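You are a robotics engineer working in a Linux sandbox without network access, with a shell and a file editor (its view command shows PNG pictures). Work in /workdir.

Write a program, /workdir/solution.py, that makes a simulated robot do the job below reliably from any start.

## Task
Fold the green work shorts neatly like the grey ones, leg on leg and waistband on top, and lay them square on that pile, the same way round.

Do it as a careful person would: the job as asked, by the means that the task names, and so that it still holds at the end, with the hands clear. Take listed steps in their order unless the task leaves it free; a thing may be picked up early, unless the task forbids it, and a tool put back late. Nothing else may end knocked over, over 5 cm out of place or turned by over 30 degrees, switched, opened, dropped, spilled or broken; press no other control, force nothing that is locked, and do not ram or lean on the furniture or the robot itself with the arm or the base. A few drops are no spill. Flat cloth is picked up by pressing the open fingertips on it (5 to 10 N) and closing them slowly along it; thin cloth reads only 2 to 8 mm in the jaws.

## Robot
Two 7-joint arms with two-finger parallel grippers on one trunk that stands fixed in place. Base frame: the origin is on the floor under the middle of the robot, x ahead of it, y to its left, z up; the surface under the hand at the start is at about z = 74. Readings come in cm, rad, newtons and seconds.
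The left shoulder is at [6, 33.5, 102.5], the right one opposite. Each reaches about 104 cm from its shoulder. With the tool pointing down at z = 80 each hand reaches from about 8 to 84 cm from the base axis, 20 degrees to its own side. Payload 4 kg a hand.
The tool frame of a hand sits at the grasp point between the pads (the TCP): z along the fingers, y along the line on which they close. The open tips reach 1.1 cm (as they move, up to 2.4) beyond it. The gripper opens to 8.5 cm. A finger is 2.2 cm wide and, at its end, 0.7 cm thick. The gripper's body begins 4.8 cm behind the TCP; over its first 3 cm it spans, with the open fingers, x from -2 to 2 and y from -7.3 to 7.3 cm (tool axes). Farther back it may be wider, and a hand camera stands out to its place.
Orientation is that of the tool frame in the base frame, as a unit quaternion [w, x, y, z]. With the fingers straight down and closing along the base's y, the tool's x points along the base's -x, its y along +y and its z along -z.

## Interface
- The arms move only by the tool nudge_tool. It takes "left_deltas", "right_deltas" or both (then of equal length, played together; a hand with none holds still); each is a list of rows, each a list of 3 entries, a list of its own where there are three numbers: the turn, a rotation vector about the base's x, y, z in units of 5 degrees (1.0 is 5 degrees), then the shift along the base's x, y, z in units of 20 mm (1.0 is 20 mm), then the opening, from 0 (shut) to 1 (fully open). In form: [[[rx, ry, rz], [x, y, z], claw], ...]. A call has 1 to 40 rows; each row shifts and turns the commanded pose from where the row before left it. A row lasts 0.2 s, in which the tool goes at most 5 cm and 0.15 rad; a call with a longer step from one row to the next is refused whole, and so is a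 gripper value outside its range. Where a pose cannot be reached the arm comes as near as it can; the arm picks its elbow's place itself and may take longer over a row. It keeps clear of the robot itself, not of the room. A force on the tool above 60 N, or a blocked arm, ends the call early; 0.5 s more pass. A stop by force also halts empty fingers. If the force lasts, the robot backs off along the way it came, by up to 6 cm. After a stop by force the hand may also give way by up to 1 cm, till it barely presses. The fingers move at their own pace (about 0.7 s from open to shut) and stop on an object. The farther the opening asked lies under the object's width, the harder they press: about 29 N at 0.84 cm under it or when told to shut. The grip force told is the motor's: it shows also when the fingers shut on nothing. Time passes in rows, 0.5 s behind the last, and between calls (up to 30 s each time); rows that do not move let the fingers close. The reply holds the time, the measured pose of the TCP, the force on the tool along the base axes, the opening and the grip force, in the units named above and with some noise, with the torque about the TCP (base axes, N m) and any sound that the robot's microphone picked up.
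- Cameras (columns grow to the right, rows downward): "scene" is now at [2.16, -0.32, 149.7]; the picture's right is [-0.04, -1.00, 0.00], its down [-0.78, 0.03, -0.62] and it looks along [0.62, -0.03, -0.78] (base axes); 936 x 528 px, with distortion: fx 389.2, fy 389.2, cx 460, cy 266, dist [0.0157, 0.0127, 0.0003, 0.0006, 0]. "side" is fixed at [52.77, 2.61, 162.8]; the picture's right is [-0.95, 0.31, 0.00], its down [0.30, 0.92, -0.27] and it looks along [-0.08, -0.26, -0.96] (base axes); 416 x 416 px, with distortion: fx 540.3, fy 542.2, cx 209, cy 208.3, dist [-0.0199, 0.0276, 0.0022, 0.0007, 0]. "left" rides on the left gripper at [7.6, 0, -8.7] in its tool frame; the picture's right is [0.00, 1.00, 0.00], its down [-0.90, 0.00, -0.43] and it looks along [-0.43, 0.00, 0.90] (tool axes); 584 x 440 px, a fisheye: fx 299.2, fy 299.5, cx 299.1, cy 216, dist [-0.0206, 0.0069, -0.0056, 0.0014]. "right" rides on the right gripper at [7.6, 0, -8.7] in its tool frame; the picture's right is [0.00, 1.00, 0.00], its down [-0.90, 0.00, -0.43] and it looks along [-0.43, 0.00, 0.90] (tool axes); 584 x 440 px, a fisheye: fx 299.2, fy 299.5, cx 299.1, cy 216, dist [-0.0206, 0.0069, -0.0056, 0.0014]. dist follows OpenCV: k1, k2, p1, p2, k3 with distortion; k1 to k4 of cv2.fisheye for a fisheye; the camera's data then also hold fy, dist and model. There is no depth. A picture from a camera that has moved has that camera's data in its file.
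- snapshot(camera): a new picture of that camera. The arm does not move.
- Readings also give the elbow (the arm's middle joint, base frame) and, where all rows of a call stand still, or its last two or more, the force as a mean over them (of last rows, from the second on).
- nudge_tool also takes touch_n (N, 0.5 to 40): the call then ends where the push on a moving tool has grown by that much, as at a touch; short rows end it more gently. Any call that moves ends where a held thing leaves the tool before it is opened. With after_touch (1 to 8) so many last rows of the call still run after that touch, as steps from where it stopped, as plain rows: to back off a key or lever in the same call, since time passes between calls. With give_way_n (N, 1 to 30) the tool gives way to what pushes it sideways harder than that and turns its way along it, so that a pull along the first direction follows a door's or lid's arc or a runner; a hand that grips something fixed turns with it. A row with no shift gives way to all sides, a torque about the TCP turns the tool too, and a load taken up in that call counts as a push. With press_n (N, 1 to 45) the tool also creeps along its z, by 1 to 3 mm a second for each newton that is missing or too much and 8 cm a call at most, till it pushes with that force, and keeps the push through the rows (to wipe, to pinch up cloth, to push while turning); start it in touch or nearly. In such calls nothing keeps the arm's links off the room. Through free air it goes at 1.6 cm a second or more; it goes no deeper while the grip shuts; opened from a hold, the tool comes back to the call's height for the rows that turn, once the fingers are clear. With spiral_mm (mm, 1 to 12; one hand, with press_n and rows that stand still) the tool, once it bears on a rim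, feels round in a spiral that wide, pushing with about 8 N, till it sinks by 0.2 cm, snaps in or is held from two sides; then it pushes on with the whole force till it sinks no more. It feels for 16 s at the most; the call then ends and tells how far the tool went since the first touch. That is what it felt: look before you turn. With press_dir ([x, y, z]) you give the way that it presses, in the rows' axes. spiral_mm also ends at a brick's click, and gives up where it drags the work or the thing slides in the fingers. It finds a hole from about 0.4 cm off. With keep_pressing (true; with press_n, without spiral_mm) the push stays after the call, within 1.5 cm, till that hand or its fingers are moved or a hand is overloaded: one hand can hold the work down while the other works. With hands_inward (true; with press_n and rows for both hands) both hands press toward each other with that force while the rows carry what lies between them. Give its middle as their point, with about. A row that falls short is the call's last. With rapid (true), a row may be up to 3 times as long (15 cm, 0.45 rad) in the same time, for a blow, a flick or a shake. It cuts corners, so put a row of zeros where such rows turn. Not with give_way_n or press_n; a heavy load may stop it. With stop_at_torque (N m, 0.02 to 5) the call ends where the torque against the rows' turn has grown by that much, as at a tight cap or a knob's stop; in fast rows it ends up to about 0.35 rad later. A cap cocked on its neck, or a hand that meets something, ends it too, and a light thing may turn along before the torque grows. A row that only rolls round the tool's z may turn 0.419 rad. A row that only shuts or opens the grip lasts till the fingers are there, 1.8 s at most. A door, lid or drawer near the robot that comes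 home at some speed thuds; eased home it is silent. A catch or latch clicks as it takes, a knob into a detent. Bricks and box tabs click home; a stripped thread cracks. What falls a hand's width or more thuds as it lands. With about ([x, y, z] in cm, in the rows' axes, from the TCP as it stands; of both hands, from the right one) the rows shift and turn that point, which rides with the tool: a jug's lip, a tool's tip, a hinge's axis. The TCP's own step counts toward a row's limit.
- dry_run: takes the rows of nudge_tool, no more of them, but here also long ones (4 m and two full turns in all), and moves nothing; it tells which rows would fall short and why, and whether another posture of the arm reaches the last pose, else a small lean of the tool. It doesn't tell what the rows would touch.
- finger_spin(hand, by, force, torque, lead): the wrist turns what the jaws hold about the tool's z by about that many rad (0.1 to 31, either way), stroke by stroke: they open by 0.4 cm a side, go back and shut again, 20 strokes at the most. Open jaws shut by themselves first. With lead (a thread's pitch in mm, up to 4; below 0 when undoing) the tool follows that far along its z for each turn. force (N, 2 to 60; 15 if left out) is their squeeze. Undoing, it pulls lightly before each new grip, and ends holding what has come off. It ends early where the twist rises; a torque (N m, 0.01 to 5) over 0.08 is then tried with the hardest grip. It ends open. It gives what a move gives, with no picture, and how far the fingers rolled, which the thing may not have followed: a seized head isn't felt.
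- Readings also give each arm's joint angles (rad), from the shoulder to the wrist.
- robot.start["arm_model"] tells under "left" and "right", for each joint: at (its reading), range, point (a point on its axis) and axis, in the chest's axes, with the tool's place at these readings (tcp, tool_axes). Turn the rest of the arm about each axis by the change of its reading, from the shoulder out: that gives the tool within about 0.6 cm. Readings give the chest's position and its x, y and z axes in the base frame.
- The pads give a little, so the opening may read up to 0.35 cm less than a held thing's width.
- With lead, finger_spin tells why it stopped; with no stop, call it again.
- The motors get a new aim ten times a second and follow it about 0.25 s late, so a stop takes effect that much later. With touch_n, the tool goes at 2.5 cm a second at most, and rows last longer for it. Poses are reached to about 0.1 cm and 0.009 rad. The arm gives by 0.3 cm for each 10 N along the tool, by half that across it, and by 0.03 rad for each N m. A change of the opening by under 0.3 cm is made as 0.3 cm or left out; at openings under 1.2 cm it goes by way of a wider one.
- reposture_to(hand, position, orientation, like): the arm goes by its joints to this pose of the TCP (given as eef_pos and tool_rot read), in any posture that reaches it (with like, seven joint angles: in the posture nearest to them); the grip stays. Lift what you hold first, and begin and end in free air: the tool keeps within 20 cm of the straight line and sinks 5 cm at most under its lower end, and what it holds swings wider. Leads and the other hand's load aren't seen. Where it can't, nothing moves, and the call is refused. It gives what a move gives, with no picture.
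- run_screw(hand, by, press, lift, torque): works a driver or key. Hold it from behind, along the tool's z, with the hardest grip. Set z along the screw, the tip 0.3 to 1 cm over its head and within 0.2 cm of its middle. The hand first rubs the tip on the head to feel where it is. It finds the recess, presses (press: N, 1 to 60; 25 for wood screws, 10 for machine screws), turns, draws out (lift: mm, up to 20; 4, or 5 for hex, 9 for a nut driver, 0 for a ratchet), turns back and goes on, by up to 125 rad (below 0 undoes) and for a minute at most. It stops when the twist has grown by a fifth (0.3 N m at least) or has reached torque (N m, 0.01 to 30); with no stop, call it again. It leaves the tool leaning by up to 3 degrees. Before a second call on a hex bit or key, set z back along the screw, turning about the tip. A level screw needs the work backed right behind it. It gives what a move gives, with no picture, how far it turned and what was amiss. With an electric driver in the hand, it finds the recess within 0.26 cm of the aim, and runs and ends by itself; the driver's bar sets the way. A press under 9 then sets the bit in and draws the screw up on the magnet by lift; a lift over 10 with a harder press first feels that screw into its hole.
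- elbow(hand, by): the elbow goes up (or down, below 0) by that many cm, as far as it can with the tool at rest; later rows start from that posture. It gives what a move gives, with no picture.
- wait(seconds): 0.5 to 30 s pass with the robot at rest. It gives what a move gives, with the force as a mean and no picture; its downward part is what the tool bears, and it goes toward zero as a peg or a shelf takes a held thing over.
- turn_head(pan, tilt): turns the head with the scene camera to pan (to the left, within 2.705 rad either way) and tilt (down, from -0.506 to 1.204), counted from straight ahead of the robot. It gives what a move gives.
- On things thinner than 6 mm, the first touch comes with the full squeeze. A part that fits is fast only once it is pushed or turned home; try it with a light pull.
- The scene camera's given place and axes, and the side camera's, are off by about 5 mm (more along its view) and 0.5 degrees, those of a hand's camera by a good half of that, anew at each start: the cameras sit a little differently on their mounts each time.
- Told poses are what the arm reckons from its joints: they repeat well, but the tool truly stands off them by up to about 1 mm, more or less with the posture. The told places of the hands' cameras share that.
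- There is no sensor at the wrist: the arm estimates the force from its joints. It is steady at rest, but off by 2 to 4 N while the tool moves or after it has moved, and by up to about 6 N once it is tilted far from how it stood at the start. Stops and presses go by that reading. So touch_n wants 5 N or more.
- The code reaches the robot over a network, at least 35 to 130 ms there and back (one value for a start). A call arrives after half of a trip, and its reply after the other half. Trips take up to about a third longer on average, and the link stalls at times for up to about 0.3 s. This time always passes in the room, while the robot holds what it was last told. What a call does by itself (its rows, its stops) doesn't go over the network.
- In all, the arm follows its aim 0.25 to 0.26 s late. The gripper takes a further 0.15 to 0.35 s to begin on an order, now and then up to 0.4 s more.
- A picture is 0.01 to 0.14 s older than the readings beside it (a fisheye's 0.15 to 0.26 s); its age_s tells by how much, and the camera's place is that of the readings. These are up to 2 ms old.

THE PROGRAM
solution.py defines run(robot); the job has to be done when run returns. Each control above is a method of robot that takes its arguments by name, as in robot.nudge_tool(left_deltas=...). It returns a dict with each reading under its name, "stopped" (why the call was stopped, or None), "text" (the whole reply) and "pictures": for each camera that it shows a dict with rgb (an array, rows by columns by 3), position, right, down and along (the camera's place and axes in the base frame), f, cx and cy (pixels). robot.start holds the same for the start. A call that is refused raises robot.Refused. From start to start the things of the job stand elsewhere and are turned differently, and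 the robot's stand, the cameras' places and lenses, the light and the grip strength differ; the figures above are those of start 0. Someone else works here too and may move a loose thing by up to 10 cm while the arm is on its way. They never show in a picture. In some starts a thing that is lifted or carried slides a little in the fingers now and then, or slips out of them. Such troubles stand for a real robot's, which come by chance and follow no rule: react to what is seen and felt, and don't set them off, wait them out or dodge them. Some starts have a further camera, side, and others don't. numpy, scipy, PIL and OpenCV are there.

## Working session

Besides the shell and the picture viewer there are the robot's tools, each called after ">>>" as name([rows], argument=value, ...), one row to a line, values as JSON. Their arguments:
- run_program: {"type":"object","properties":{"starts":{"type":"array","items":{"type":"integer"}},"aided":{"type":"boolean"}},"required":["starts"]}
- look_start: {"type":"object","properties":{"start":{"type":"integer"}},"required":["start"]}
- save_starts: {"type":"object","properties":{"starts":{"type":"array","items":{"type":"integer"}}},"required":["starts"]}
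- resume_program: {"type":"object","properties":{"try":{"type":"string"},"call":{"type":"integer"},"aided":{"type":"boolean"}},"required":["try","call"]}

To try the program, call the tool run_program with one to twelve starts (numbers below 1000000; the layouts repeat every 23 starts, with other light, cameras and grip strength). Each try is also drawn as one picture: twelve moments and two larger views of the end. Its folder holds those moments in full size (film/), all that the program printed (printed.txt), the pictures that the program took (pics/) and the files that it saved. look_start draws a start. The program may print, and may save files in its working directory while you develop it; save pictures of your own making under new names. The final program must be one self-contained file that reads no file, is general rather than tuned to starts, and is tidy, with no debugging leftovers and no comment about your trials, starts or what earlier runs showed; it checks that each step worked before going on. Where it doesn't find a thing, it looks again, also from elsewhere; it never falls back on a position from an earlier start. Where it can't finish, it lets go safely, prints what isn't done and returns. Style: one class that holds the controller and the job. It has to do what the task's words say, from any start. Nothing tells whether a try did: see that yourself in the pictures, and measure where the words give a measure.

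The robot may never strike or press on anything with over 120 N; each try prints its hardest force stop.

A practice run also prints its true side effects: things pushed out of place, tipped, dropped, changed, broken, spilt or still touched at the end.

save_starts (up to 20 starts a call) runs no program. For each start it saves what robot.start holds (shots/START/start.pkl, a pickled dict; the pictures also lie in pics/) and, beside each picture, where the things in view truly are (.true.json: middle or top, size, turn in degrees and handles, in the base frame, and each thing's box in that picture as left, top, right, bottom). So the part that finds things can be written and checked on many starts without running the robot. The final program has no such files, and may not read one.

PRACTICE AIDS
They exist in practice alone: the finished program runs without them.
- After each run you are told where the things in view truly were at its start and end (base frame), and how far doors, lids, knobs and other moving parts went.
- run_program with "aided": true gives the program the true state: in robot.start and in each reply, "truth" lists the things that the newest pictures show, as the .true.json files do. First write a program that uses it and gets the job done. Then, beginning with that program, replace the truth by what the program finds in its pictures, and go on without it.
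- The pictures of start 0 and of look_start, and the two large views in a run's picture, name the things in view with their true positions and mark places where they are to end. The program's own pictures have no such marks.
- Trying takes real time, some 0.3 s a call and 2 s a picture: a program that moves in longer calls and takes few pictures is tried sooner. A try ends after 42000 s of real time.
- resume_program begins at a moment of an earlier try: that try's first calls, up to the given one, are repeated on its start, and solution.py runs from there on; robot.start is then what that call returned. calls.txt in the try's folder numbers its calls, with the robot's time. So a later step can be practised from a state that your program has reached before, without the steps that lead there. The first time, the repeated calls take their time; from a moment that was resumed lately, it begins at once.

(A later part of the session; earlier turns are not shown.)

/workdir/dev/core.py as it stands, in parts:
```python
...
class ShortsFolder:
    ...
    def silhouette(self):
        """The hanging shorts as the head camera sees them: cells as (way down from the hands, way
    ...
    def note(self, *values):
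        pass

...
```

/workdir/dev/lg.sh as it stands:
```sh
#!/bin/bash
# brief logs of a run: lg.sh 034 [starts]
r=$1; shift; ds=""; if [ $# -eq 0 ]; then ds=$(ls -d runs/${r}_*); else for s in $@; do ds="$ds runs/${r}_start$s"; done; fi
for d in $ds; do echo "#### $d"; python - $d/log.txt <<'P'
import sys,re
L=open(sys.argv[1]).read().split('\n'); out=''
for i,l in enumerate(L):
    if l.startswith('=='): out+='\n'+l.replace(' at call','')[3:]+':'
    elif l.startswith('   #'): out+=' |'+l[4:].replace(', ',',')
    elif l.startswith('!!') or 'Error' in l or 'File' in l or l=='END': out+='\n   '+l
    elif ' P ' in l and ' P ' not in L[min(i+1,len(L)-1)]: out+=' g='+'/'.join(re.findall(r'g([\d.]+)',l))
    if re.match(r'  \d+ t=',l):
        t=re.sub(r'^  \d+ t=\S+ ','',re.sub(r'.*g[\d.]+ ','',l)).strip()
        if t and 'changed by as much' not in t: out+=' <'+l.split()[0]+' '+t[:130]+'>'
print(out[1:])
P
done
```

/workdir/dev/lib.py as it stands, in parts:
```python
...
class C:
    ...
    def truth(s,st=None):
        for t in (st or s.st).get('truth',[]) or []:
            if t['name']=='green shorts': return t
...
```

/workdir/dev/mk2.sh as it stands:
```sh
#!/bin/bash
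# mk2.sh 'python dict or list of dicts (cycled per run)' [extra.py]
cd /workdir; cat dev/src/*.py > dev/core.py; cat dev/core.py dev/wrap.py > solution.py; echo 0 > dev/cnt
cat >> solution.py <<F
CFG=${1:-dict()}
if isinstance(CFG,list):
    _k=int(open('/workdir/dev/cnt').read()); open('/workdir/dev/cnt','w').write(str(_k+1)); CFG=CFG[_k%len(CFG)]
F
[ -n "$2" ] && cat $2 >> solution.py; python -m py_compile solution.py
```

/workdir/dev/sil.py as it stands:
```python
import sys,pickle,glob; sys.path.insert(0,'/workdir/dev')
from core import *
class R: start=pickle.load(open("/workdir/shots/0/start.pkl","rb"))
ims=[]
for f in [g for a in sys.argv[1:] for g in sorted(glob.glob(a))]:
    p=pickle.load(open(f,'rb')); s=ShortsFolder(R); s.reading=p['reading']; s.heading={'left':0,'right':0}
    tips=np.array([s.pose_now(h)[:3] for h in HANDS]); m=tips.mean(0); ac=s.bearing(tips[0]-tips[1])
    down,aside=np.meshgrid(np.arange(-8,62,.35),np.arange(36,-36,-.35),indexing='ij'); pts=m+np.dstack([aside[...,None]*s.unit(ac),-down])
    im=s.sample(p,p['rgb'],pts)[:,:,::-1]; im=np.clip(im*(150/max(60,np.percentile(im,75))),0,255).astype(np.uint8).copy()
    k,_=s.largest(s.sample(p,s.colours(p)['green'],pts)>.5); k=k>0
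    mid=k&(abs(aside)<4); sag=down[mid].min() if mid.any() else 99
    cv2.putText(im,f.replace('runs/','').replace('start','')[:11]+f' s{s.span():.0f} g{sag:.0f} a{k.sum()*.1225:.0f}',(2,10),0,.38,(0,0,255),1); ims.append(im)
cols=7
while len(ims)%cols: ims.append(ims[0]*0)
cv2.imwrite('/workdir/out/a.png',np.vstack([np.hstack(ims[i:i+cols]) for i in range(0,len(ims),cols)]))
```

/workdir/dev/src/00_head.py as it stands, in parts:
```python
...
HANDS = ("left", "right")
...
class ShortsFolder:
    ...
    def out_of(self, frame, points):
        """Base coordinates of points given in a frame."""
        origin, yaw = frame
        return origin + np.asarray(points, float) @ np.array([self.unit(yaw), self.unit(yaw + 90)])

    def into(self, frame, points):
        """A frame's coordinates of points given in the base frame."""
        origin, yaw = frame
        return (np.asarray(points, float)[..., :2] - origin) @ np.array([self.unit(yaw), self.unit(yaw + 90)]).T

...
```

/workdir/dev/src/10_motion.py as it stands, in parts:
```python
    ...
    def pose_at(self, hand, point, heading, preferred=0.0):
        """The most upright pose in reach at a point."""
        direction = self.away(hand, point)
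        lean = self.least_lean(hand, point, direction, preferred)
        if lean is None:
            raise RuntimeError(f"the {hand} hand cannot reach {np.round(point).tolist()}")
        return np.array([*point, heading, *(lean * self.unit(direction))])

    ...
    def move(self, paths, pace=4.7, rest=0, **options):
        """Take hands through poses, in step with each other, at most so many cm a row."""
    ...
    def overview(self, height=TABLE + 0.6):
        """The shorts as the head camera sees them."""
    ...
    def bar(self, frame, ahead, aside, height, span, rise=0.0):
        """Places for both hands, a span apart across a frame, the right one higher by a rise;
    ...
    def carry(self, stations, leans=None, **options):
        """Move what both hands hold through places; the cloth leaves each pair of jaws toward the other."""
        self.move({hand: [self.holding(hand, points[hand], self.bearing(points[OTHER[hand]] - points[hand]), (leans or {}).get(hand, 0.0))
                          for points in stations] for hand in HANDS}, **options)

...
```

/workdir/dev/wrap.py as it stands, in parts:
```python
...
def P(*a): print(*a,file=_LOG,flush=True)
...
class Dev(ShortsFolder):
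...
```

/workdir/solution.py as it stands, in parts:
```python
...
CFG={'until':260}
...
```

>>> run_program(starts=[17,1,11,5], aided=true)

```text
start 17: the program ran to its end; ended at 196 s after 110 calls; force stops 0; side effects: ws shorts is still touched; picture: runs/043_start17/film.png
truly, at the start (base frame, cm): green shorts middle [52.0, -0.2, 77.3], its own corners (two of the hem, then the upper outer ends) [[47.1, -0.4, 74.1], [50.5, -11.7, 74.1], [61.5, -10.3, 74.4], [60.3, 4.8, 74.3]], the middle of its top edge [55.9, -7.1, 74.1], 19% lying open; notched end middle [55.9, 42.5, 82.5], turned -99.0 degrees; plain end middle [56.6, 47.2, 82.5], turned -99.0 degrees; sample box middle [74.2, 39.9, 82.6], turned -99.0 degrees; folded grey shorts middle [47.3, -47.3, 76.4], turned -98.0 degrees
truly, at the end (base frame, cm): green shorts middle [54.8, -7.3, 77.7], its own corners (two of the hem, then the upper outer ends) [[75.4, -24.9, 77.1], [65.7, -25.1, 90.9], [46.6, 9.6, 85.7], [51.2, -6.5, 74.1]], the middle of its top edge [41.3, 2.5, 76.4], 37% lying open; folded grey shorts middle [47.3, -47.3, 76.4], turned -98.0 degrees; folded grey shorts middle [45.2, -48.5, 74.8], turned -101.0 degrees; notched end middle [55.9, 42.5, 82.5], turned -99.0 degrees; plain end middle [56.6, 47.2, 82.5], turned -99.0 degrees; sample box middle [74.2, 39.9, 82.6], turned -99.0 degrees

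start 1: the program ran to its end; ended at 125 s after 67 calls; force stops 0; side effects: none; picture: runs/043_start1/film.png
truly, at the start (base frame, cm): green shorts middle [58.1, -19.5, 77.3], its own corners (two of the hem, then the upper outer ends) [[53.4, -18.3, 74.1], [53.3, -30.0, 74.1], [64.1, -32.0, 74.4], [67.5, -17.2, 74.3]], the middle of its top edge [59.8, -27.3, 74.1], 19% lying open; notched end middle [45.6, 30.6, 82.5], turned -91.0 degrees; sample box middle [64.1, 30.7, 82.6], turned -91.0 degrees; plain end middle [45.7, 35.4, 82.5], turned -91.0 degrees; folded grey shorts middle [50.2, -59.4, 76.4], turned -90.0 degrees; folded grey shorts middle [48.3, -60.9, 74.8], turned -92.0 degrees
truly, at the end (base frame, cm): green shorts middle [55.9, -17.0, 75.5], its own corners (two of the hem, then the upper outer ends) [[76.4, -31.0, 74.4], [79.1, -28.7, 74.2], [49.4, -15.6, 74.1], [49.1, -3.9, 76.8]], the middle of its top edge [38.5, -15.5, 74.8], 38% lying open; folded grey shorts middle [50.2, -59.4, 76.4], turned -90.0 degrees; folded grey shorts middle [48.3, -60.9, 74.8], turned -92.0 degrees

start 11: the program crashed; ended at 192 s after 103 calls; force stops 0; side effects: ws shorts is still touched; picture: runs/043_start11/film.png
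truly, at the start (base frame, cm): green shorts middle [44.3, -2.2, 77.3], its own corners (two of the hem, then the upper outer ends) [[39.4, -1.7, 74.1], [41.4, -13.4, 74.1], [52.4, -13.4, 74.4], [53.1, 1.7, 74.3]], the middle of its top edge [47.3, -9.5, 74.1], 19% lying open; folded grey shorts middle [50.1, -50.3, 76.4], turned -83.0 degrees; folded grey shorts middle [48.4, -52.0, 74.8], turned -85.0 degrees; notched end middle [34.3, 38.5, 82.5], turned -84.0 degrees; sample box middle [52.6, 40.9, 82.6], turned -84.0 degrees; plain end middle [33.8, 43.3, 82.5], turned -84.0 degrees
truly, at the end (base frame, cm): green shorts middle [53.9, -7.1, 75.1], its own corners (two of the hem, then the upper outer ends) [[75.8, -16.5, 75.3], [76.6, -21.1, 74.2], [49.6, 10.8, 75.8], [45.6, 13.1, 77.4]], the middle of its top edge [43.3, 6.8, 74.8], 42% lying open; folded grey shorts middle [50.1, -50.3, 76.4], turned -83.0 degrees; folded grey shorts middle [48.4, -52.0, 74.8], turned -85.0 degrees
Traceback (most recent call last):
  File "solution.py", line 826, in run
    d.run()
    ~~~~~^^
  File "solution.py", line 776, in run
    step = self.do(step)
  File "solution.py", line 814, in do
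    try: return step()
                ~~~~^^
  File "solution.py", line 740, in lay_on_pile
    swing = next(swing for swing in range(0, 70, 3) if self.in_reach("left", self.spot((end[0], end[1] + swing), 27, 0, 104), 75))
StopIteration

start 5: the program crashed; ended at 8 s after 3 calls; force stops 0; side effects: none; picture: runs/043_start5/film.png
truly, at the start (base frame, cm): green shorts middle [62.2, 38.5, 77.3], its own corners (two of the hem, then the upper outer ends) [[57.3, 37.9, 74.1], [61.6, 27.0, 74.1], [72.4, 29.2, 74.4], [70.0, 44.1, 74.3]], the middle of its top edge [66.6, 31.9, 74.1], 18% lying open; notched end middle [35.9, 70.8, 82.5], turned -57.0 degrees; plain end middle [33.3, 74.8, 82.5], turned -57.0 degrees; sample box middle [51.3, 81.1, 82.6], turned -57.0 degrees; plywood back middle [24.8, 90.9, 81.1], turned -57.0 degrees
truly, at the end (base frame, cm): green shorts middle [62.2, 38.5, 77.3], its own corners (two of the hem, then the upper outer ends) [[57.3, 37.9, 74.1], [61.6, 27.0, 74.1], [72.4, 29.2, 74.4], [70.0, 44.1, 74.3]], the middle of its top edge [66.6, 31.9, 74.1], 18% lying open; notched end middle [35.9, 70.8, 82.5], turned -57.0 degrees; plain end middle [33.3, 74.8, 82.5], turned -57.0 degrees; sample box middle [51.3, 81.1, 82.6], turned -57.0 degrees
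Traceback (most recent call last):
  File "solution.py", line 826, in run
    d.run()
    ~~~~~^^
  File "solution.py", line 776, in run
    step = self.do(step)
  File "solution.py", line 814, in do
    try: return step()
                ~~~~^^
  File "solution.py", line 571, in survey
    self.pile = self.measure_parcel(pile)
                ~~~~~~~~~~~~~~~~~~~^^^^^^
  File "solution.py", line 536, in measure_parcel
    side_yaw, side = self.edge_line(edge[(across < 0.25) & (abs(along - 0.5) < 0.36)], yaw)
                     ~~~~~~~~~~~~~~^^^^^^^^^^^^^^^^^^^^^^^^^^^^^^^^^^^^^^^^^^^^^^^^^^^^^^^^
  File "solution.py", line 497, in edge_line
    dx, dy, x, y = cv2.fitLine(np.float32(points), cv2.DIST_HUBER, 0.3, 0.01, 0.01).ravel()
                   ~~~~~~~~~~~^^^^^^^^^^^^^^^^^^^^^^^^^^^^^^^^^^^^^^^^^^^^^^^^^^^^^
cv2.error: OpenCV(4.12.0) /io/opencv/modules/imgproc/src/linefit.cpp:50: error: (-215:Assertion failed) count > 0 in function 'fitLine2D_wods'
```

```bash
cd /workdir; dev/lg.sh 043
```

```text
#### runs/043_start1
survey 0 t=0: | work 15 -33.4 pile [27.8,-57.4] -59.2
take_corner 3 t=7: | tip [68.4,-16.2] [68.2,-16.0] -171.0 g=0.36
take_lowest 14 t=27: | hang left 28.5 71.5 | tip [61.2,-23.4] [62.4,-22.8] 151.2 g=0.48
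stretch 26 t=50: | span 32 sag 8.5 sides 49.0 23.5 depth 51.5 area 1261.8 | span 43 sag 8.0 sides 48.5 23.5 depth 48.5 area 1342.5 | span 58 sag 0.5 sides 46.5 20.0 depth 46.5 area 1553.2
take_apex 34 t=60: | tip [79.4,-11.2] [79.2,-11.0] -173.1 g=0.65
stretch 44 t=83: | span 32 sag 4.0 sides 55.0 24.0 depth 60.0 area 1273.0 | span 43 sag 0.5 sides 50.0 21.0 depth 56.5 area 1291.5
lay_leg 50 t=91: | lay 57
fold_legs 52 t=99: | far [5.4,18.7] [37.7,-12.8] -58.3 | close [5.8,13.5] [37.1,-12.6] 40.8
take_middle 59 t=108: | half 916.2 [-5.1,-0.0] [-5.3,-4.6] [-4.8,-1.2] [-0.4,1.2] [-0.7,-0.5] [-1.8,0.0] [-4.5,0.2] [-3.8,1.5] [-3.2,0.8] <65 left hand out of reach, approached as far as the arm can: row 14 (row 14: the arm would meet the other arm; short by 3.8 cm and 0.> <66 left hand out of reach, approached as far as the arm can: row 1 (row 1: the arm would meet the other arm; short by 1.8 cm and 0.01>
   !! FAIL a move fell 4 cm short (None)
   END
#### runs/043_start11
survey 0 t=0: | work 17 -33.2 pile [36.2,-58.5] -88.7
take_corner 3 t=7: | tip [54.1,2.8] [53.7,2.6] -165.9 g=0.6
take_lowest 13 t=26: | hang left 32 71.0 | tip [60.2,-14.3] [59.8,-15.5] 108.9 g=0.6
stretch 25 t=52: | span 32 sag 11.0 sides 48.0 23.5 depth 50.5 area 1240.8 | span 43 sag 11.5 sides 48.0 23.5 depth 48.0 area 1282.2 | span 58 sag 1.0 sides 45.5 21.5 depth 45.5 area 1570.5
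take_apex 33 t=62: | tip [75.0,1.3] [74.8,0.7] -172.1 g=0.44
stretch 43 t=83: | span 32 sag 0.5 sides 33.5 19.5 depth 61.5 area 1206.0
take_lowest 47 t=89: | hang right 32 73.0 | tip [45.8,-0.9] [44.4,-0.5] -38.9 g=0.28
stretch 61 t=115: | span 32 sag 10.5 sides 54.0 22.5 depth 55.5 area 1121.2 | span 43 sag 9.5 sides 53.0 21.0 depth 53.0 area 1289.0 | span 58 sag 4.5 sides 48.0 16.0 depth 48.0 area 1351.5
take_apex 69 t=125: | tip [78.4,5.3] [78.4,5.1] -163.8 g=0.32
stretch 79 t=144: | span 32 sag 3.0 sides 55.5 20.0 depth 57.5 area 1199.8 | span 43 sag 0.5 sides 51.0 19.0 depth 54.0 area 1446.5
lay_leg 85 t=154: | lay 67
fold_legs 87 t=162: | far [13.5,16.9] [36.1,-15.7] -69.2 | close [14.9,17.5] [35.1,-14.7] 38.0
take_middle 94 t=170: | half 1051.1 [-2.2,1.5] [-3.3,-2.7] [-2.6,-2.1] [-1.8,-1.0] [-0.1,0.2] [-0.6,0.4] [-0.5,1.4] [-1.1,0.6] [-0.9,-0.0] g=0.48/0.4
lay_on_pile 103 t=192:
     File "solution.py", line 826, in run
     File "solution.py", line 776, in run
     File "solution.py", line 814, in do
     File "solution.py", line 740, in lay_on_pile
#### runs/043_start17
survey 0 t=0: | work 12 -33.8 pile [36.6,-58.1] -79.7
take_corner 3 t=7: | tip [61.6,5.9] [60.8,5.9] -158.9 g=0.36
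take_lowest 13 t=24: | hang left 32 62.5 | tip [68.9,-28.2] [67.9,-26.4] 121.1 g=0.44
stretch 25 t=50: | span 32 sag 12.5 sides 54.0 28.5 depth 54.0 area 1133.5 | span 43 sag 12.0 sides 50.5 26.5 depth 50.5 area 1294.5 | span 58 sag 5.5 sides 45.5 22.0 depth 47.0 area 1508.5
take_apex 33 t=60: | tip [87.5,-3.0] [85.5,-0.8] 174.8 g=0.44
stretch 43 t=82: | span 32 sag 1.0 sides 53.5 20.5 depth 56.0 area 1250.2
take_lowest 47 t=88: | hang right 32 67.5 | tip [76.9,-1.6] [75.3,0.2] -136.8 g=0.28
stretch 61 t=115: | span 32 sag 15.5 sides 54.0 52.5 depth 54.5 area 1528.8 | span 43 sag 15.5 sides 53.5 51.0 depth 53.5 area 1741.5 | span 58 sag 12.0 sides 46.5 44.0 depth 47.0 area 1776.8
take_waist 69 t=125: | tip [86.9,-0.8] [85.9,1.4] -138.7 g=0.8
stretch 79 t=142: | span 32 sag 11.0 sides 48.5 24.5 depth 52.5 area 1067.8 | span 43 sag 10.5 sides 48.0 23.5 depth 50.5 area 1265.5 | span 58 sag 5.0 sides 47.0 17.0 depth 48.0 area 1359.5
take_apex 87 t=152: | tip [85.5,0.4] [83.7,2.2] -158.0 g=0.44
stretch 97 t=175: | span 32 sag 2.0 sides 56.5 21.5 depth 58.5 area 1207.2 | span 43 sag -1.5 sides 53.0 21.0 depth 54.5 area 1406.5
lay_leg 103 t=183: | lay 57
fold_legs 105 t=191: | far [6.1,22.3] [39.4,-17.8] -64.3
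   !! FAIL the cloth is not where it was
   END
#### runs/043_start5
survey 0 t=0:
     File "solution.py", line 826, in run
     File "solution.py", line 776, in run
     File "solution.py", line 814, in do
     File "solution.py", line 571, in survey
     File "solution.py", line 536, in measure_parcel
     File "solution.py", line 497, in edge_line
```

```bash
cd /workdir; python dev/sil.py runs/043_start1/p1[34]_scene_stretch* runs/043_start11/p13*stretch* runs/043_start11/p2[234]*stretch* runs/043_start17/p13*stretch* runs/043_start17/p2[789]*stretch*; cp out/a.png out/b.png; a=""; for s in 1 11 17; do d=runs/043_start$s; a="$a $(ls $d/p*scene_fold_legs* | head -1) r:$d/p*left_fold* r:$d/p*right_fold* $d/p*right_take_middle*"; done; python dev/top.py 4 0.2 25 90 -42 30 $a; python - <<'E'
import cv2,numpy as np
a=cv2.imread('/workdir/out/a.png'); b=cv2.imread('/workdir/out/b.png'); w=min(a.shape[1],b.shape[1]); cv2.imwrite('/workdir/out/a.png',np.vstack([b[:,:w],a[:,:w]]))
E
```

```text
(no output)
```

View /workdir/out/a.png

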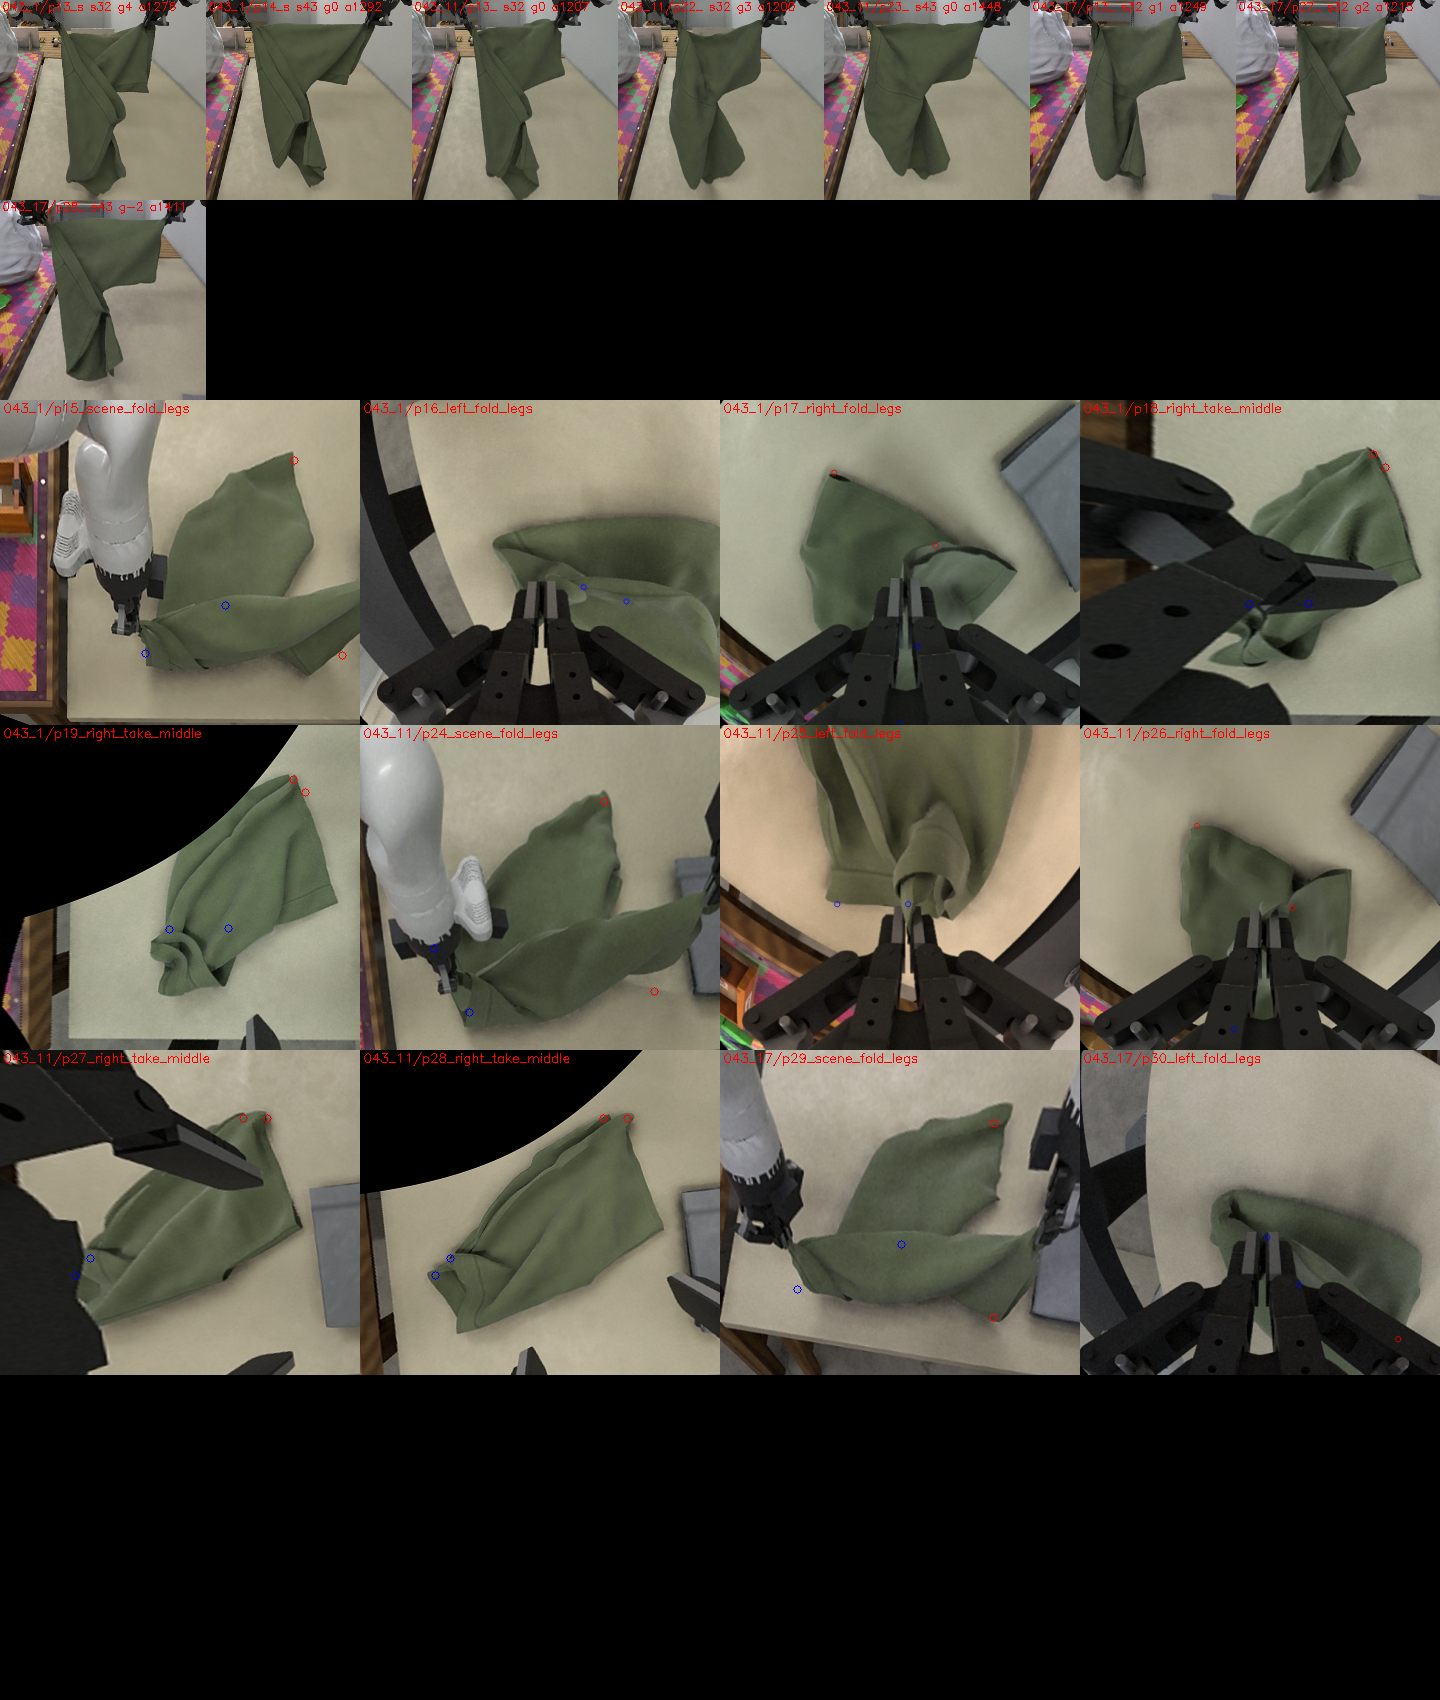

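```bash
cd /workdir; cat > dev/x3.py <<'E'
def lay_leg(self):
    h0=self.held['left']; P(self.held,self.heading)
    for span,rise,tw in CFG['seq']:
        self.held['left']=h0+tw
        self.carry([self.bar(self.work,26,0,133+rise/3,span,rise)],pace=3,rest=3)
        c=self.silhouette(); self.note(span,rise,tw,len(c)/4,self.heading['left'])
Dev.lay_leg=lay_leg
E
sed -i 's/^cols=7/cols=min(7,len(ims)) if len(ims)<=7 or len(ims)>14 else (len(ims)+1)\/\/2/' dev/sil.py
bash dev/mk2.sh "{'try':'043_start1','call':50,'seq':[(46,0,0),(48,0,0),(46,12,0),(46,24,0),(46,12,0),(46,0,0),(46,0,-60),(46,12,-60),(46,12,60),(46,0,60),(42,0,60),(42,12,60)]}" dev/x3.py
```

```text
(no output)
```

>>> resume_program(try="043_start1", call=50, aided=true)

```text
start 1: the program ran to its end; ended at 95 s after 4 calls; force stops 0; side effects: ws shorts is still touched; picture: runs/044_start1/film.png
truly, at the start (base frame, cm): green shorts middle [58.1, -19.5, 77.3], its own corners (two of the hem, then the upper outer ends) [[53.4, -18.3, 74.1], [53.3, -30.0, 74.1], [64.1, -32.0, 74.4], [67.5, -17.2, 74.3]], the middle of its top edge [59.8, -27.3, 74.1], 19% lying open; notched end middle [45.6, 30.6, 82.5], turned -91.0 degrees; sample box middle [64.1, 30.7, 82.6], turned -91.0 degrees; plain end middle [45.7, 35.4, 82.5], turned -91.0 degrees; folded grey shorts middle [50.2, -59.4, 76.4], turned -90.0 degrees; folded grey shorts middle [48.3, -60.9, 74.8], turned -92.0 degrees
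truly, at the end (base frame, cm): green shorts middle [66.4, 14.2, 103.3], its own corners (two of the hem, then the upper outer ends) [[75.5, 33.4, 97.8], [74.1, 16.1, 77.3], [69.2, 4.0, 99.8], [67.4, 9.4, 130.9]], the middle of its top edge [71.8, 9.3, 111.9], 17% lying open
```

```bash
cd /workdir; grep -v snap runs/044_start1/log.txt | cut -c1-150 | sed 's/\[[-0-9., ]*\] F/F/g' | paste - - | cut -c1-170; python dev/sil.py 'runs/044_start1/p*'
```

```text
== lay_leg at call 50 t=0	{'left': np.float64(-180.0), 'right': np.float64(-180.0)} {'left': np.float64(92.19161413203877), 'right': np.float64(-88.17848595281014)}
  51 t=93/16  l F[0, -1, -1] g0.32 r F[1, 2, -1] g0.27  	   # 46 0 0 1380.5 91.9
  53 t=94/32  l F[-1, 2, -3] g0.32 r F[1, -2, 0] g0.0 stopped in row 4 (right hand): the held thing left the t	!! FAIL the right hand has no cloth
END	Traceback (most recent call last):
  File "/workdir/dev/sil.py", line 6, in <module>
    p=pickle.load(open(f,'rb')); s=ShortsFolder(R); s.reading=p['reading']; s.heading={'left':0,'right':0}
                  ~~~~^^^^^^^^
IsADirectoryError: [Errno 21] Is a directory: 'runs/044_start1/pics'
```

View /workdir/out/a.png

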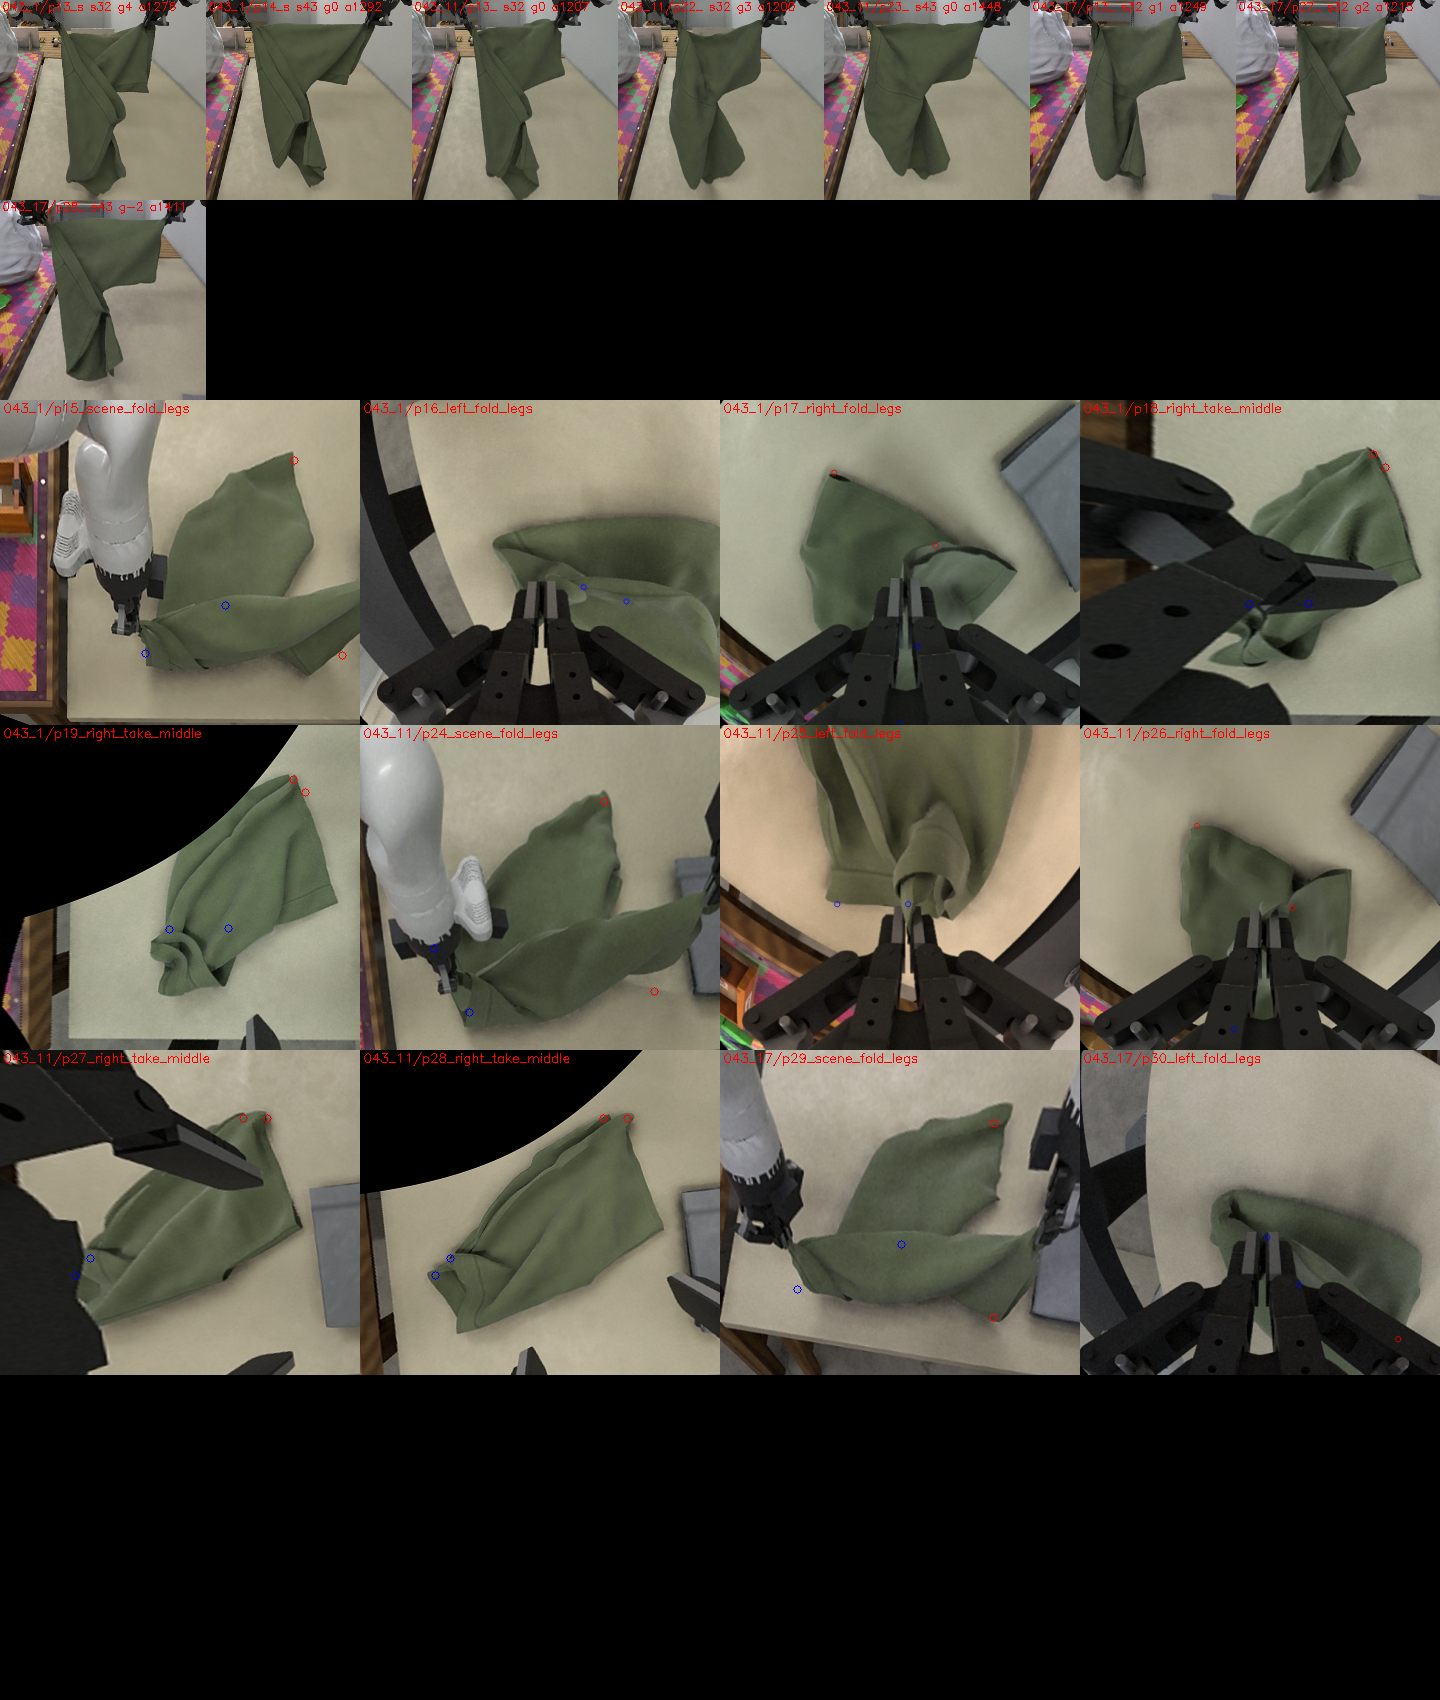

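```bash
cd /workdir; sed -i '1a import os; os.path.exists("/workdir/out/a.png") and os.remove("/workdir/out/a.png")' dev/sil.py dev/top.py; bash dev/mk2.sh "{'try':'043_start1','call':50,'seq':[(45,0,0),(45,12,0),(45,24,0),(45,12,0),(45,0,0),(45,0,50),(45,0,100),(45,12,100),(45,12,200),(45,12,270),(45,0,270),(45,0,310),(42,0,310),(42,12,310)]}" dev/x3.py; sed -i 's/        self.carry(\[self.bar(self.work,26,0,133+rise\/3,span,rise)\],pace=3,rest=3)/        b=self.bar(self.work,26,0,133+rise\/3,span,rise); self.move({"left":self.pose_at("left",b["left"],92-min(tw,285)),"right":self.pose_at("right",b["right"],-88)},pace=3,rest=3)/' solution.py
```

```text
(no output)
```

>>> resume_program(try="043_start1", call=50, aided=true)

```text
start 1: the program ran to its end; ended at 125 s after 28 calls; force stops 0; side effects: ws shorts is still touched; picture: runs/045_start1/film.png
truly, at the start (base frame, cm): green shorts middle [58.1, -19.5, 77.3], its own corners (two of the hem, then the upper outer ends) [[53.4, -18.3, 74.1], [53.3, -30.0, 74.1], [64.1, -32.0, 74.4], [67.5, -17.2, 74.3]], the middle of its top edge [59.8, -27.3, 74.1], 19% lying open; notched end middle [45.6, 30.6, 82.5], turned -91.0 degrees; sample box middle [64.1, 30.7, 82.6], turned -91.0 degrees; plain end middle [45.7, 35.4, 82.5], turned -91.0 degrees; folded grey shorts middle [50.2, -59.4, 76.4], turned -90.0 degrees; folded grey shorts middle [48.3, -60.9, 74.8], turned -92.0 degrees
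truly, at the end (base frame, cm): green shorts middle [67.6, -15.1, 112.1], its own corners (two of the hem, then the upper outer ends) [[68.7, -38.1, 139.2], [66.4, -24.8, 79.1], [62.6, 3.4, 97.5], [66.2, 5.0, 128.9]], the middle of its top edge [64.4, 3.7, 109.8], 19% lying open
```

```bash
cd /workdir; grep -v snap runs/045_start1/log.txt | cut -c1-150 | sed 's/\[[-0-9., ]*\] F/F/g' | paste - - | cut -c1-170; python dev/sil.py 'runs/045_start1/p*.pkl'
```

```text
== lay_leg at call 50 t=0	{'left': np.float64(-180.0), 'right': np.float64(-180.0)} {'left': np.float64(92.19161413203877), 'right': np.float64(-88.17848595281014)}
  51 t=93/16  l F[-1, -2, -1] g0.32 r F[1, 1, 0] g0.27  	   # 45 0 0 1351.0 91.8
  53 t=95/38  l F[-2, 2, 1] g0.32 r F[1, 0, -2] g0.32  	   # 45 12 0 1557.2 92.2
  55 t=97/63  l F[-1, 0, 1] g0.32 r F[-1, 0, -4] g0.32  	   # 45 24 0 1493.5 92.1
  57 t=99/88  l F[1, -1, -2] g0.32 r F[0, 0, -3] g0.27  	   # 45 12 0 1563.5 92.2
  59 t=102/111  l F[0, -1, -2] g0.32 r F[-1, 0, -2] g0.27  	   # 45 0 0 1483.2 91.9
  61 t=104/142  l F[0, -2, -3] g0.32 r F[0, 1, -2] g0.27  	   # 45 0 50 1574.0 42.2
  63 t=107/166  l F[0, -2, -1] g0.36 r F[-1, 1, -2] g0.27  	   # 45 0 100 1630.5 -8.7
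  65 t=109/189  l F[0, -2, 1] g0.36 r F[1, 1, -2] g0.27  	   # 45 12 100 1581.8 -7.4
  67 t=113/230  l F[0, -2, -1] g0.32 r F[-1, 3, -4] g0.27  	   # 45 12 200 1580.0 -107.9
  69 t=117/263  l F[0, 0, -1] g0.32 r F[-2, 1, -3] g0.27  	   # 45 12 270 1563.0 -178.2
  71 t=119/285  l F[-2, -1, -2] g0.32 r F[0, 2, 0] g0.24  	   # 45 0 270 1588.8 -177.8
  73 t=121/304  l F[-1, 0, -2] g0.32 r F[1, 0, -1] g0.24  	   # 45 0 310 1582.0 -193.0
  75 t=122/321  l F[-2, 2, -3] g0.32 r F[0, -2, -2] g0.24  	   # 42 0 310 1518.0 -192.9
  77 t=124/348  l F[-1, 2, 0] g0.32 r F[-1, -2, -3] g0.24  	   # 42 12 310 1482.2 -192.8
END	
```

View /workdir/out/a.png

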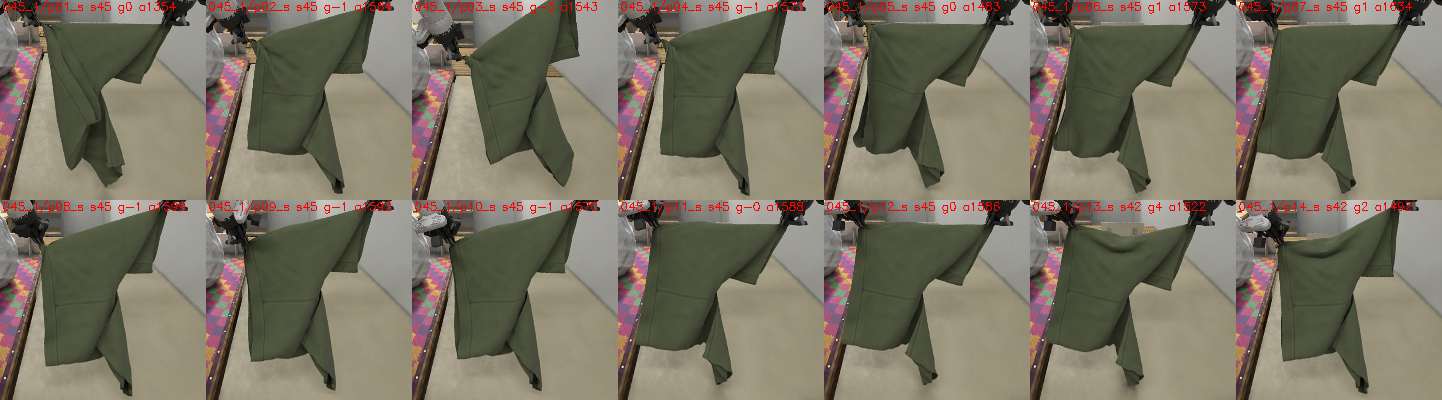

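```bash
cd /workdir; cat > dev/x3.py <<'E'
def lay_leg(self):
    w=self.work
    def go(L,**k):
        B=[self.bar((self.out_of(w,[u,v]),w[1]+yaw),0,0,z,span,rise) for u,v,z,span,rise,yaw in L]
        self.move({h:[self.pose_at(h,b[h],hd) for b in B] for h,hd in zip(HANDS,CFG.get('heads',(-45,-50)))},**k)
    L=CFG['seq']
    go([(26,0,136,45,12,0),L[0]],rest=2)
    go(L[1:],pace=CFG.get('pace',4.2))
    self.overview(); P(self.into(w,np.array(self.robot.truth['own_corners'])).round(1).tolist())
Dev.lay_leg=lay_leg
E
bash dev/mk2.sh "[{'try':'043_start1','call':50,'seq':s} for s in [
[(46,-14,135,45,4,-14),(42,-13,130,45,4,-14),(30,-10,122,45,4,-14),(-9,0,94,45,10,0),(-3,0,93,42,9,0)],
[(44,-20,135,45,10,0),(42,-19,127,45,10,0),(31,-6,119,45,10,0),(19,1,112,45,10,0),(-9,0,94,45,10,0),(-3,0,93,42,9,0)],
[(42,-26,135,45,0,-28),(38,-24,129,45,0,-28),(27,-17,121,45,0,-28),(8,-6,106,45,4,-18),(-9,0,94,45,10,0),(-3,0,93,42,9,0)]]]" dev/x3.py
```

```text
(no output)
```

>>> resume_program(try="043_start1", call=50, aided=true)

```text
start 1: the program ran to its end; ended at 104 s after 4 calls; force stops 0; side effects: ws shorts is still touched; picture: runs/046_start1/film.png
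truly, at the start (base frame, cm): green shorts middle [58.1, -19.5, 77.3], its own corners (two of the hem, then the upper outer ends) [[53.4, -18.3, 74.1], [53.3, -30.0, 74.1], [64.1, -32.0, 74.4], [67.5, -17.2, 74.3]], the middle of its top edge [59.8, -27.3, 74.1], 19% lying open; notched end middle [45.6, 30.6, 82.5], turned -91.0 degrees; sample box middle [64.1, 30.7, 82.6], turned -91.0 degrees; plain end middle [45.7, 35.4, 82.5], turned -91.0 degrees; folded grey shorts middle [50.2, -59.4, 76.4], turned -90.0 degrees; folded grey shorts middle [48.3, -60.9, 74.8], turned -92.0 degrees
truly, at the end (base frame, cm): green shorts middle [46.6, -15.2, 78.8], its own corners (two of the hem, then the upper outer ends) [[39.8, -39.3, 93.6], [74.6, -29.1, 75.3], [57.9, 6.2, 74.5], [35.5, 2.5, 88.2]], the middle of its top edge [38.6, 4.7, 74.2], 50% lying open; notched end middle [45.6, 30.6, 82.5], turned -91.0 degrees; folded grey shorts middle [50.2, -59.4, 76.4], turned -90.0 degrees; plain end middle [45.7, 35.4, 82.5], turned -91.0 degrees; folded grey shorts middle [48.3, -60.9, 74.8], turned -92.0 degrees; sample box middle [64.1, 30.7, 82.6], turned -91.0 degrees
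```

>>> resume_program(try="043_start1", call=50, aided=true)

```text
start 1: the program ran to its end; ended at 104 s after 4 calls; force stops 0; side effects: ws shorts is still touched; picture: runs/047_start1/film.png
truly, at the start (base frame, cm): green shorts middle [58.1, -19.5, 77.3], its own corners (two of the hem, then the upper outer ends) [[53.4, -18.3, 74.1], [53.3, -30.0, 74.1], [64.1, -32.0, 74.4], [67.5, -17.2, 74.3]], the middle of its top edge [59.8, -27.3, 74.1], 19% lying open; notched end middle [45.6, 30.6, 82.5], turned -91.0 degrees; sample box middle [64.1, 30.7, 82.6], turned -91.0 degrees; plain end middle [45.7, 35.4, 82.5], turned -91.0 degrees; folded grey shorts middle [50.2, -59.4, 76.4], turned -90.0 degrees; folded grey shorts middle [48.3, -60.9, 74.8], turned -92.0 degrees
truly, at the end (base frame, cm): green shorts middle [46.9, -14.9, 78.7], its own corners (two of the hem, then the upper outer ends) [[40.1, -39.4, 93.4], [74.5, -33.5, 75.4], [56.4, 8.9, 74.5], [35.6, 2.2, 88.0]], the middle of its top edge [37.4, 5.3, 74.2], 54% lying open; notched end middle [45.6, 30.6, 82.5], turned -91.0 degrees; folded grey shorts middle [50.2, -59.4, 76.4], turned -90.0 degrees; plain end middle [45.7, 35.4, 82.5], turned -91.0 degrees; folded grey shorts middle [48.3, -60.9, 74.8], turned -92.0 degrees; sample box middle [64.1, 30.7, 82.6], turned -91.0 degrees
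```

>>> resume_program(try="043_start1", call=50, aided=true)

```text
start 1: the program ran to its end; ended at 105 s after 4 calls; force stops 0; side effects: ws shorts is still touched; picture: runs/048_start1/film.png
truly, at the start (base frame, cm): green shorts middle [58.1, -19.5, 77.3], its own corners (two of the hem, then the upper outer ends) [[53.4, -18.3, 74.1], [53.3, -30.0, 74.1], [64.1, -32.0, 74.4], [67.5, -17.2, 74.3]], the middle of its top edge [59.8, -27.3, 74.1], 19% lying open; notched end middle [45.6, 30.6, 82.5], turned -91.0 degrees; sample box middle [64.1, 30.7, 82.6], turned -91.0 degrees; plain end middle [45.7, 35.4, 82.5], turned -91.0 degrees; folded grey shorts middle [50.2, -59.4, 76.4], turned -90.0 degrees; folded grey shorts middle [48.3, -60.9, 74.8], turned -92.0 degrees
truly, at the end (base frame, cm): green shorts middle [45.4, -16.0, 78.7], its own corners (two of the hem, then the upper outer ends) [[39.8, -39.4, 93.5], [69.3, -37.5, 74.2], [56.2, 7.0, 74.7], [35.6, 2.4, 88.1]], the middle of its top edge [37.2, 5.1, 74.2], 55% lying open; notched end middle [45.6, 30.6, 82.5], turned -91.0 degrees; folded grey shorts middle [50.2, -59.4, 76.4], turned -90.0 degrees; plain end middle [45.7, 35.4, 82.5], turned -91.0 degrees; folded grey shorts middle [48.3, -60.9, 74.8], turned -92.0 degrees; sample box middle [64.1, 30.7, 82.6], turned -91.0 degrees
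```

```bash
cd /workdir; tail -qn2 runs/04[678]_start1/log.txt | cut -c1-200;  python dev/top.py 3 0.2 20 90 -50 25 runs/04[678]_start1/p01*
```

```text
[[-2.0, -22.4], [33.2, -13.4], [17.7, 22.5], [-4.8, 19.6]]
END
[[-1.7, -22.5], [32.9, -17.8], [16.3, 25.2], [-4.7, 19.3]]
END
[[-2.0, -22.5], [27.6, -21.6], [16.0, 23.3], [-4.7, 19.5]]
END
```

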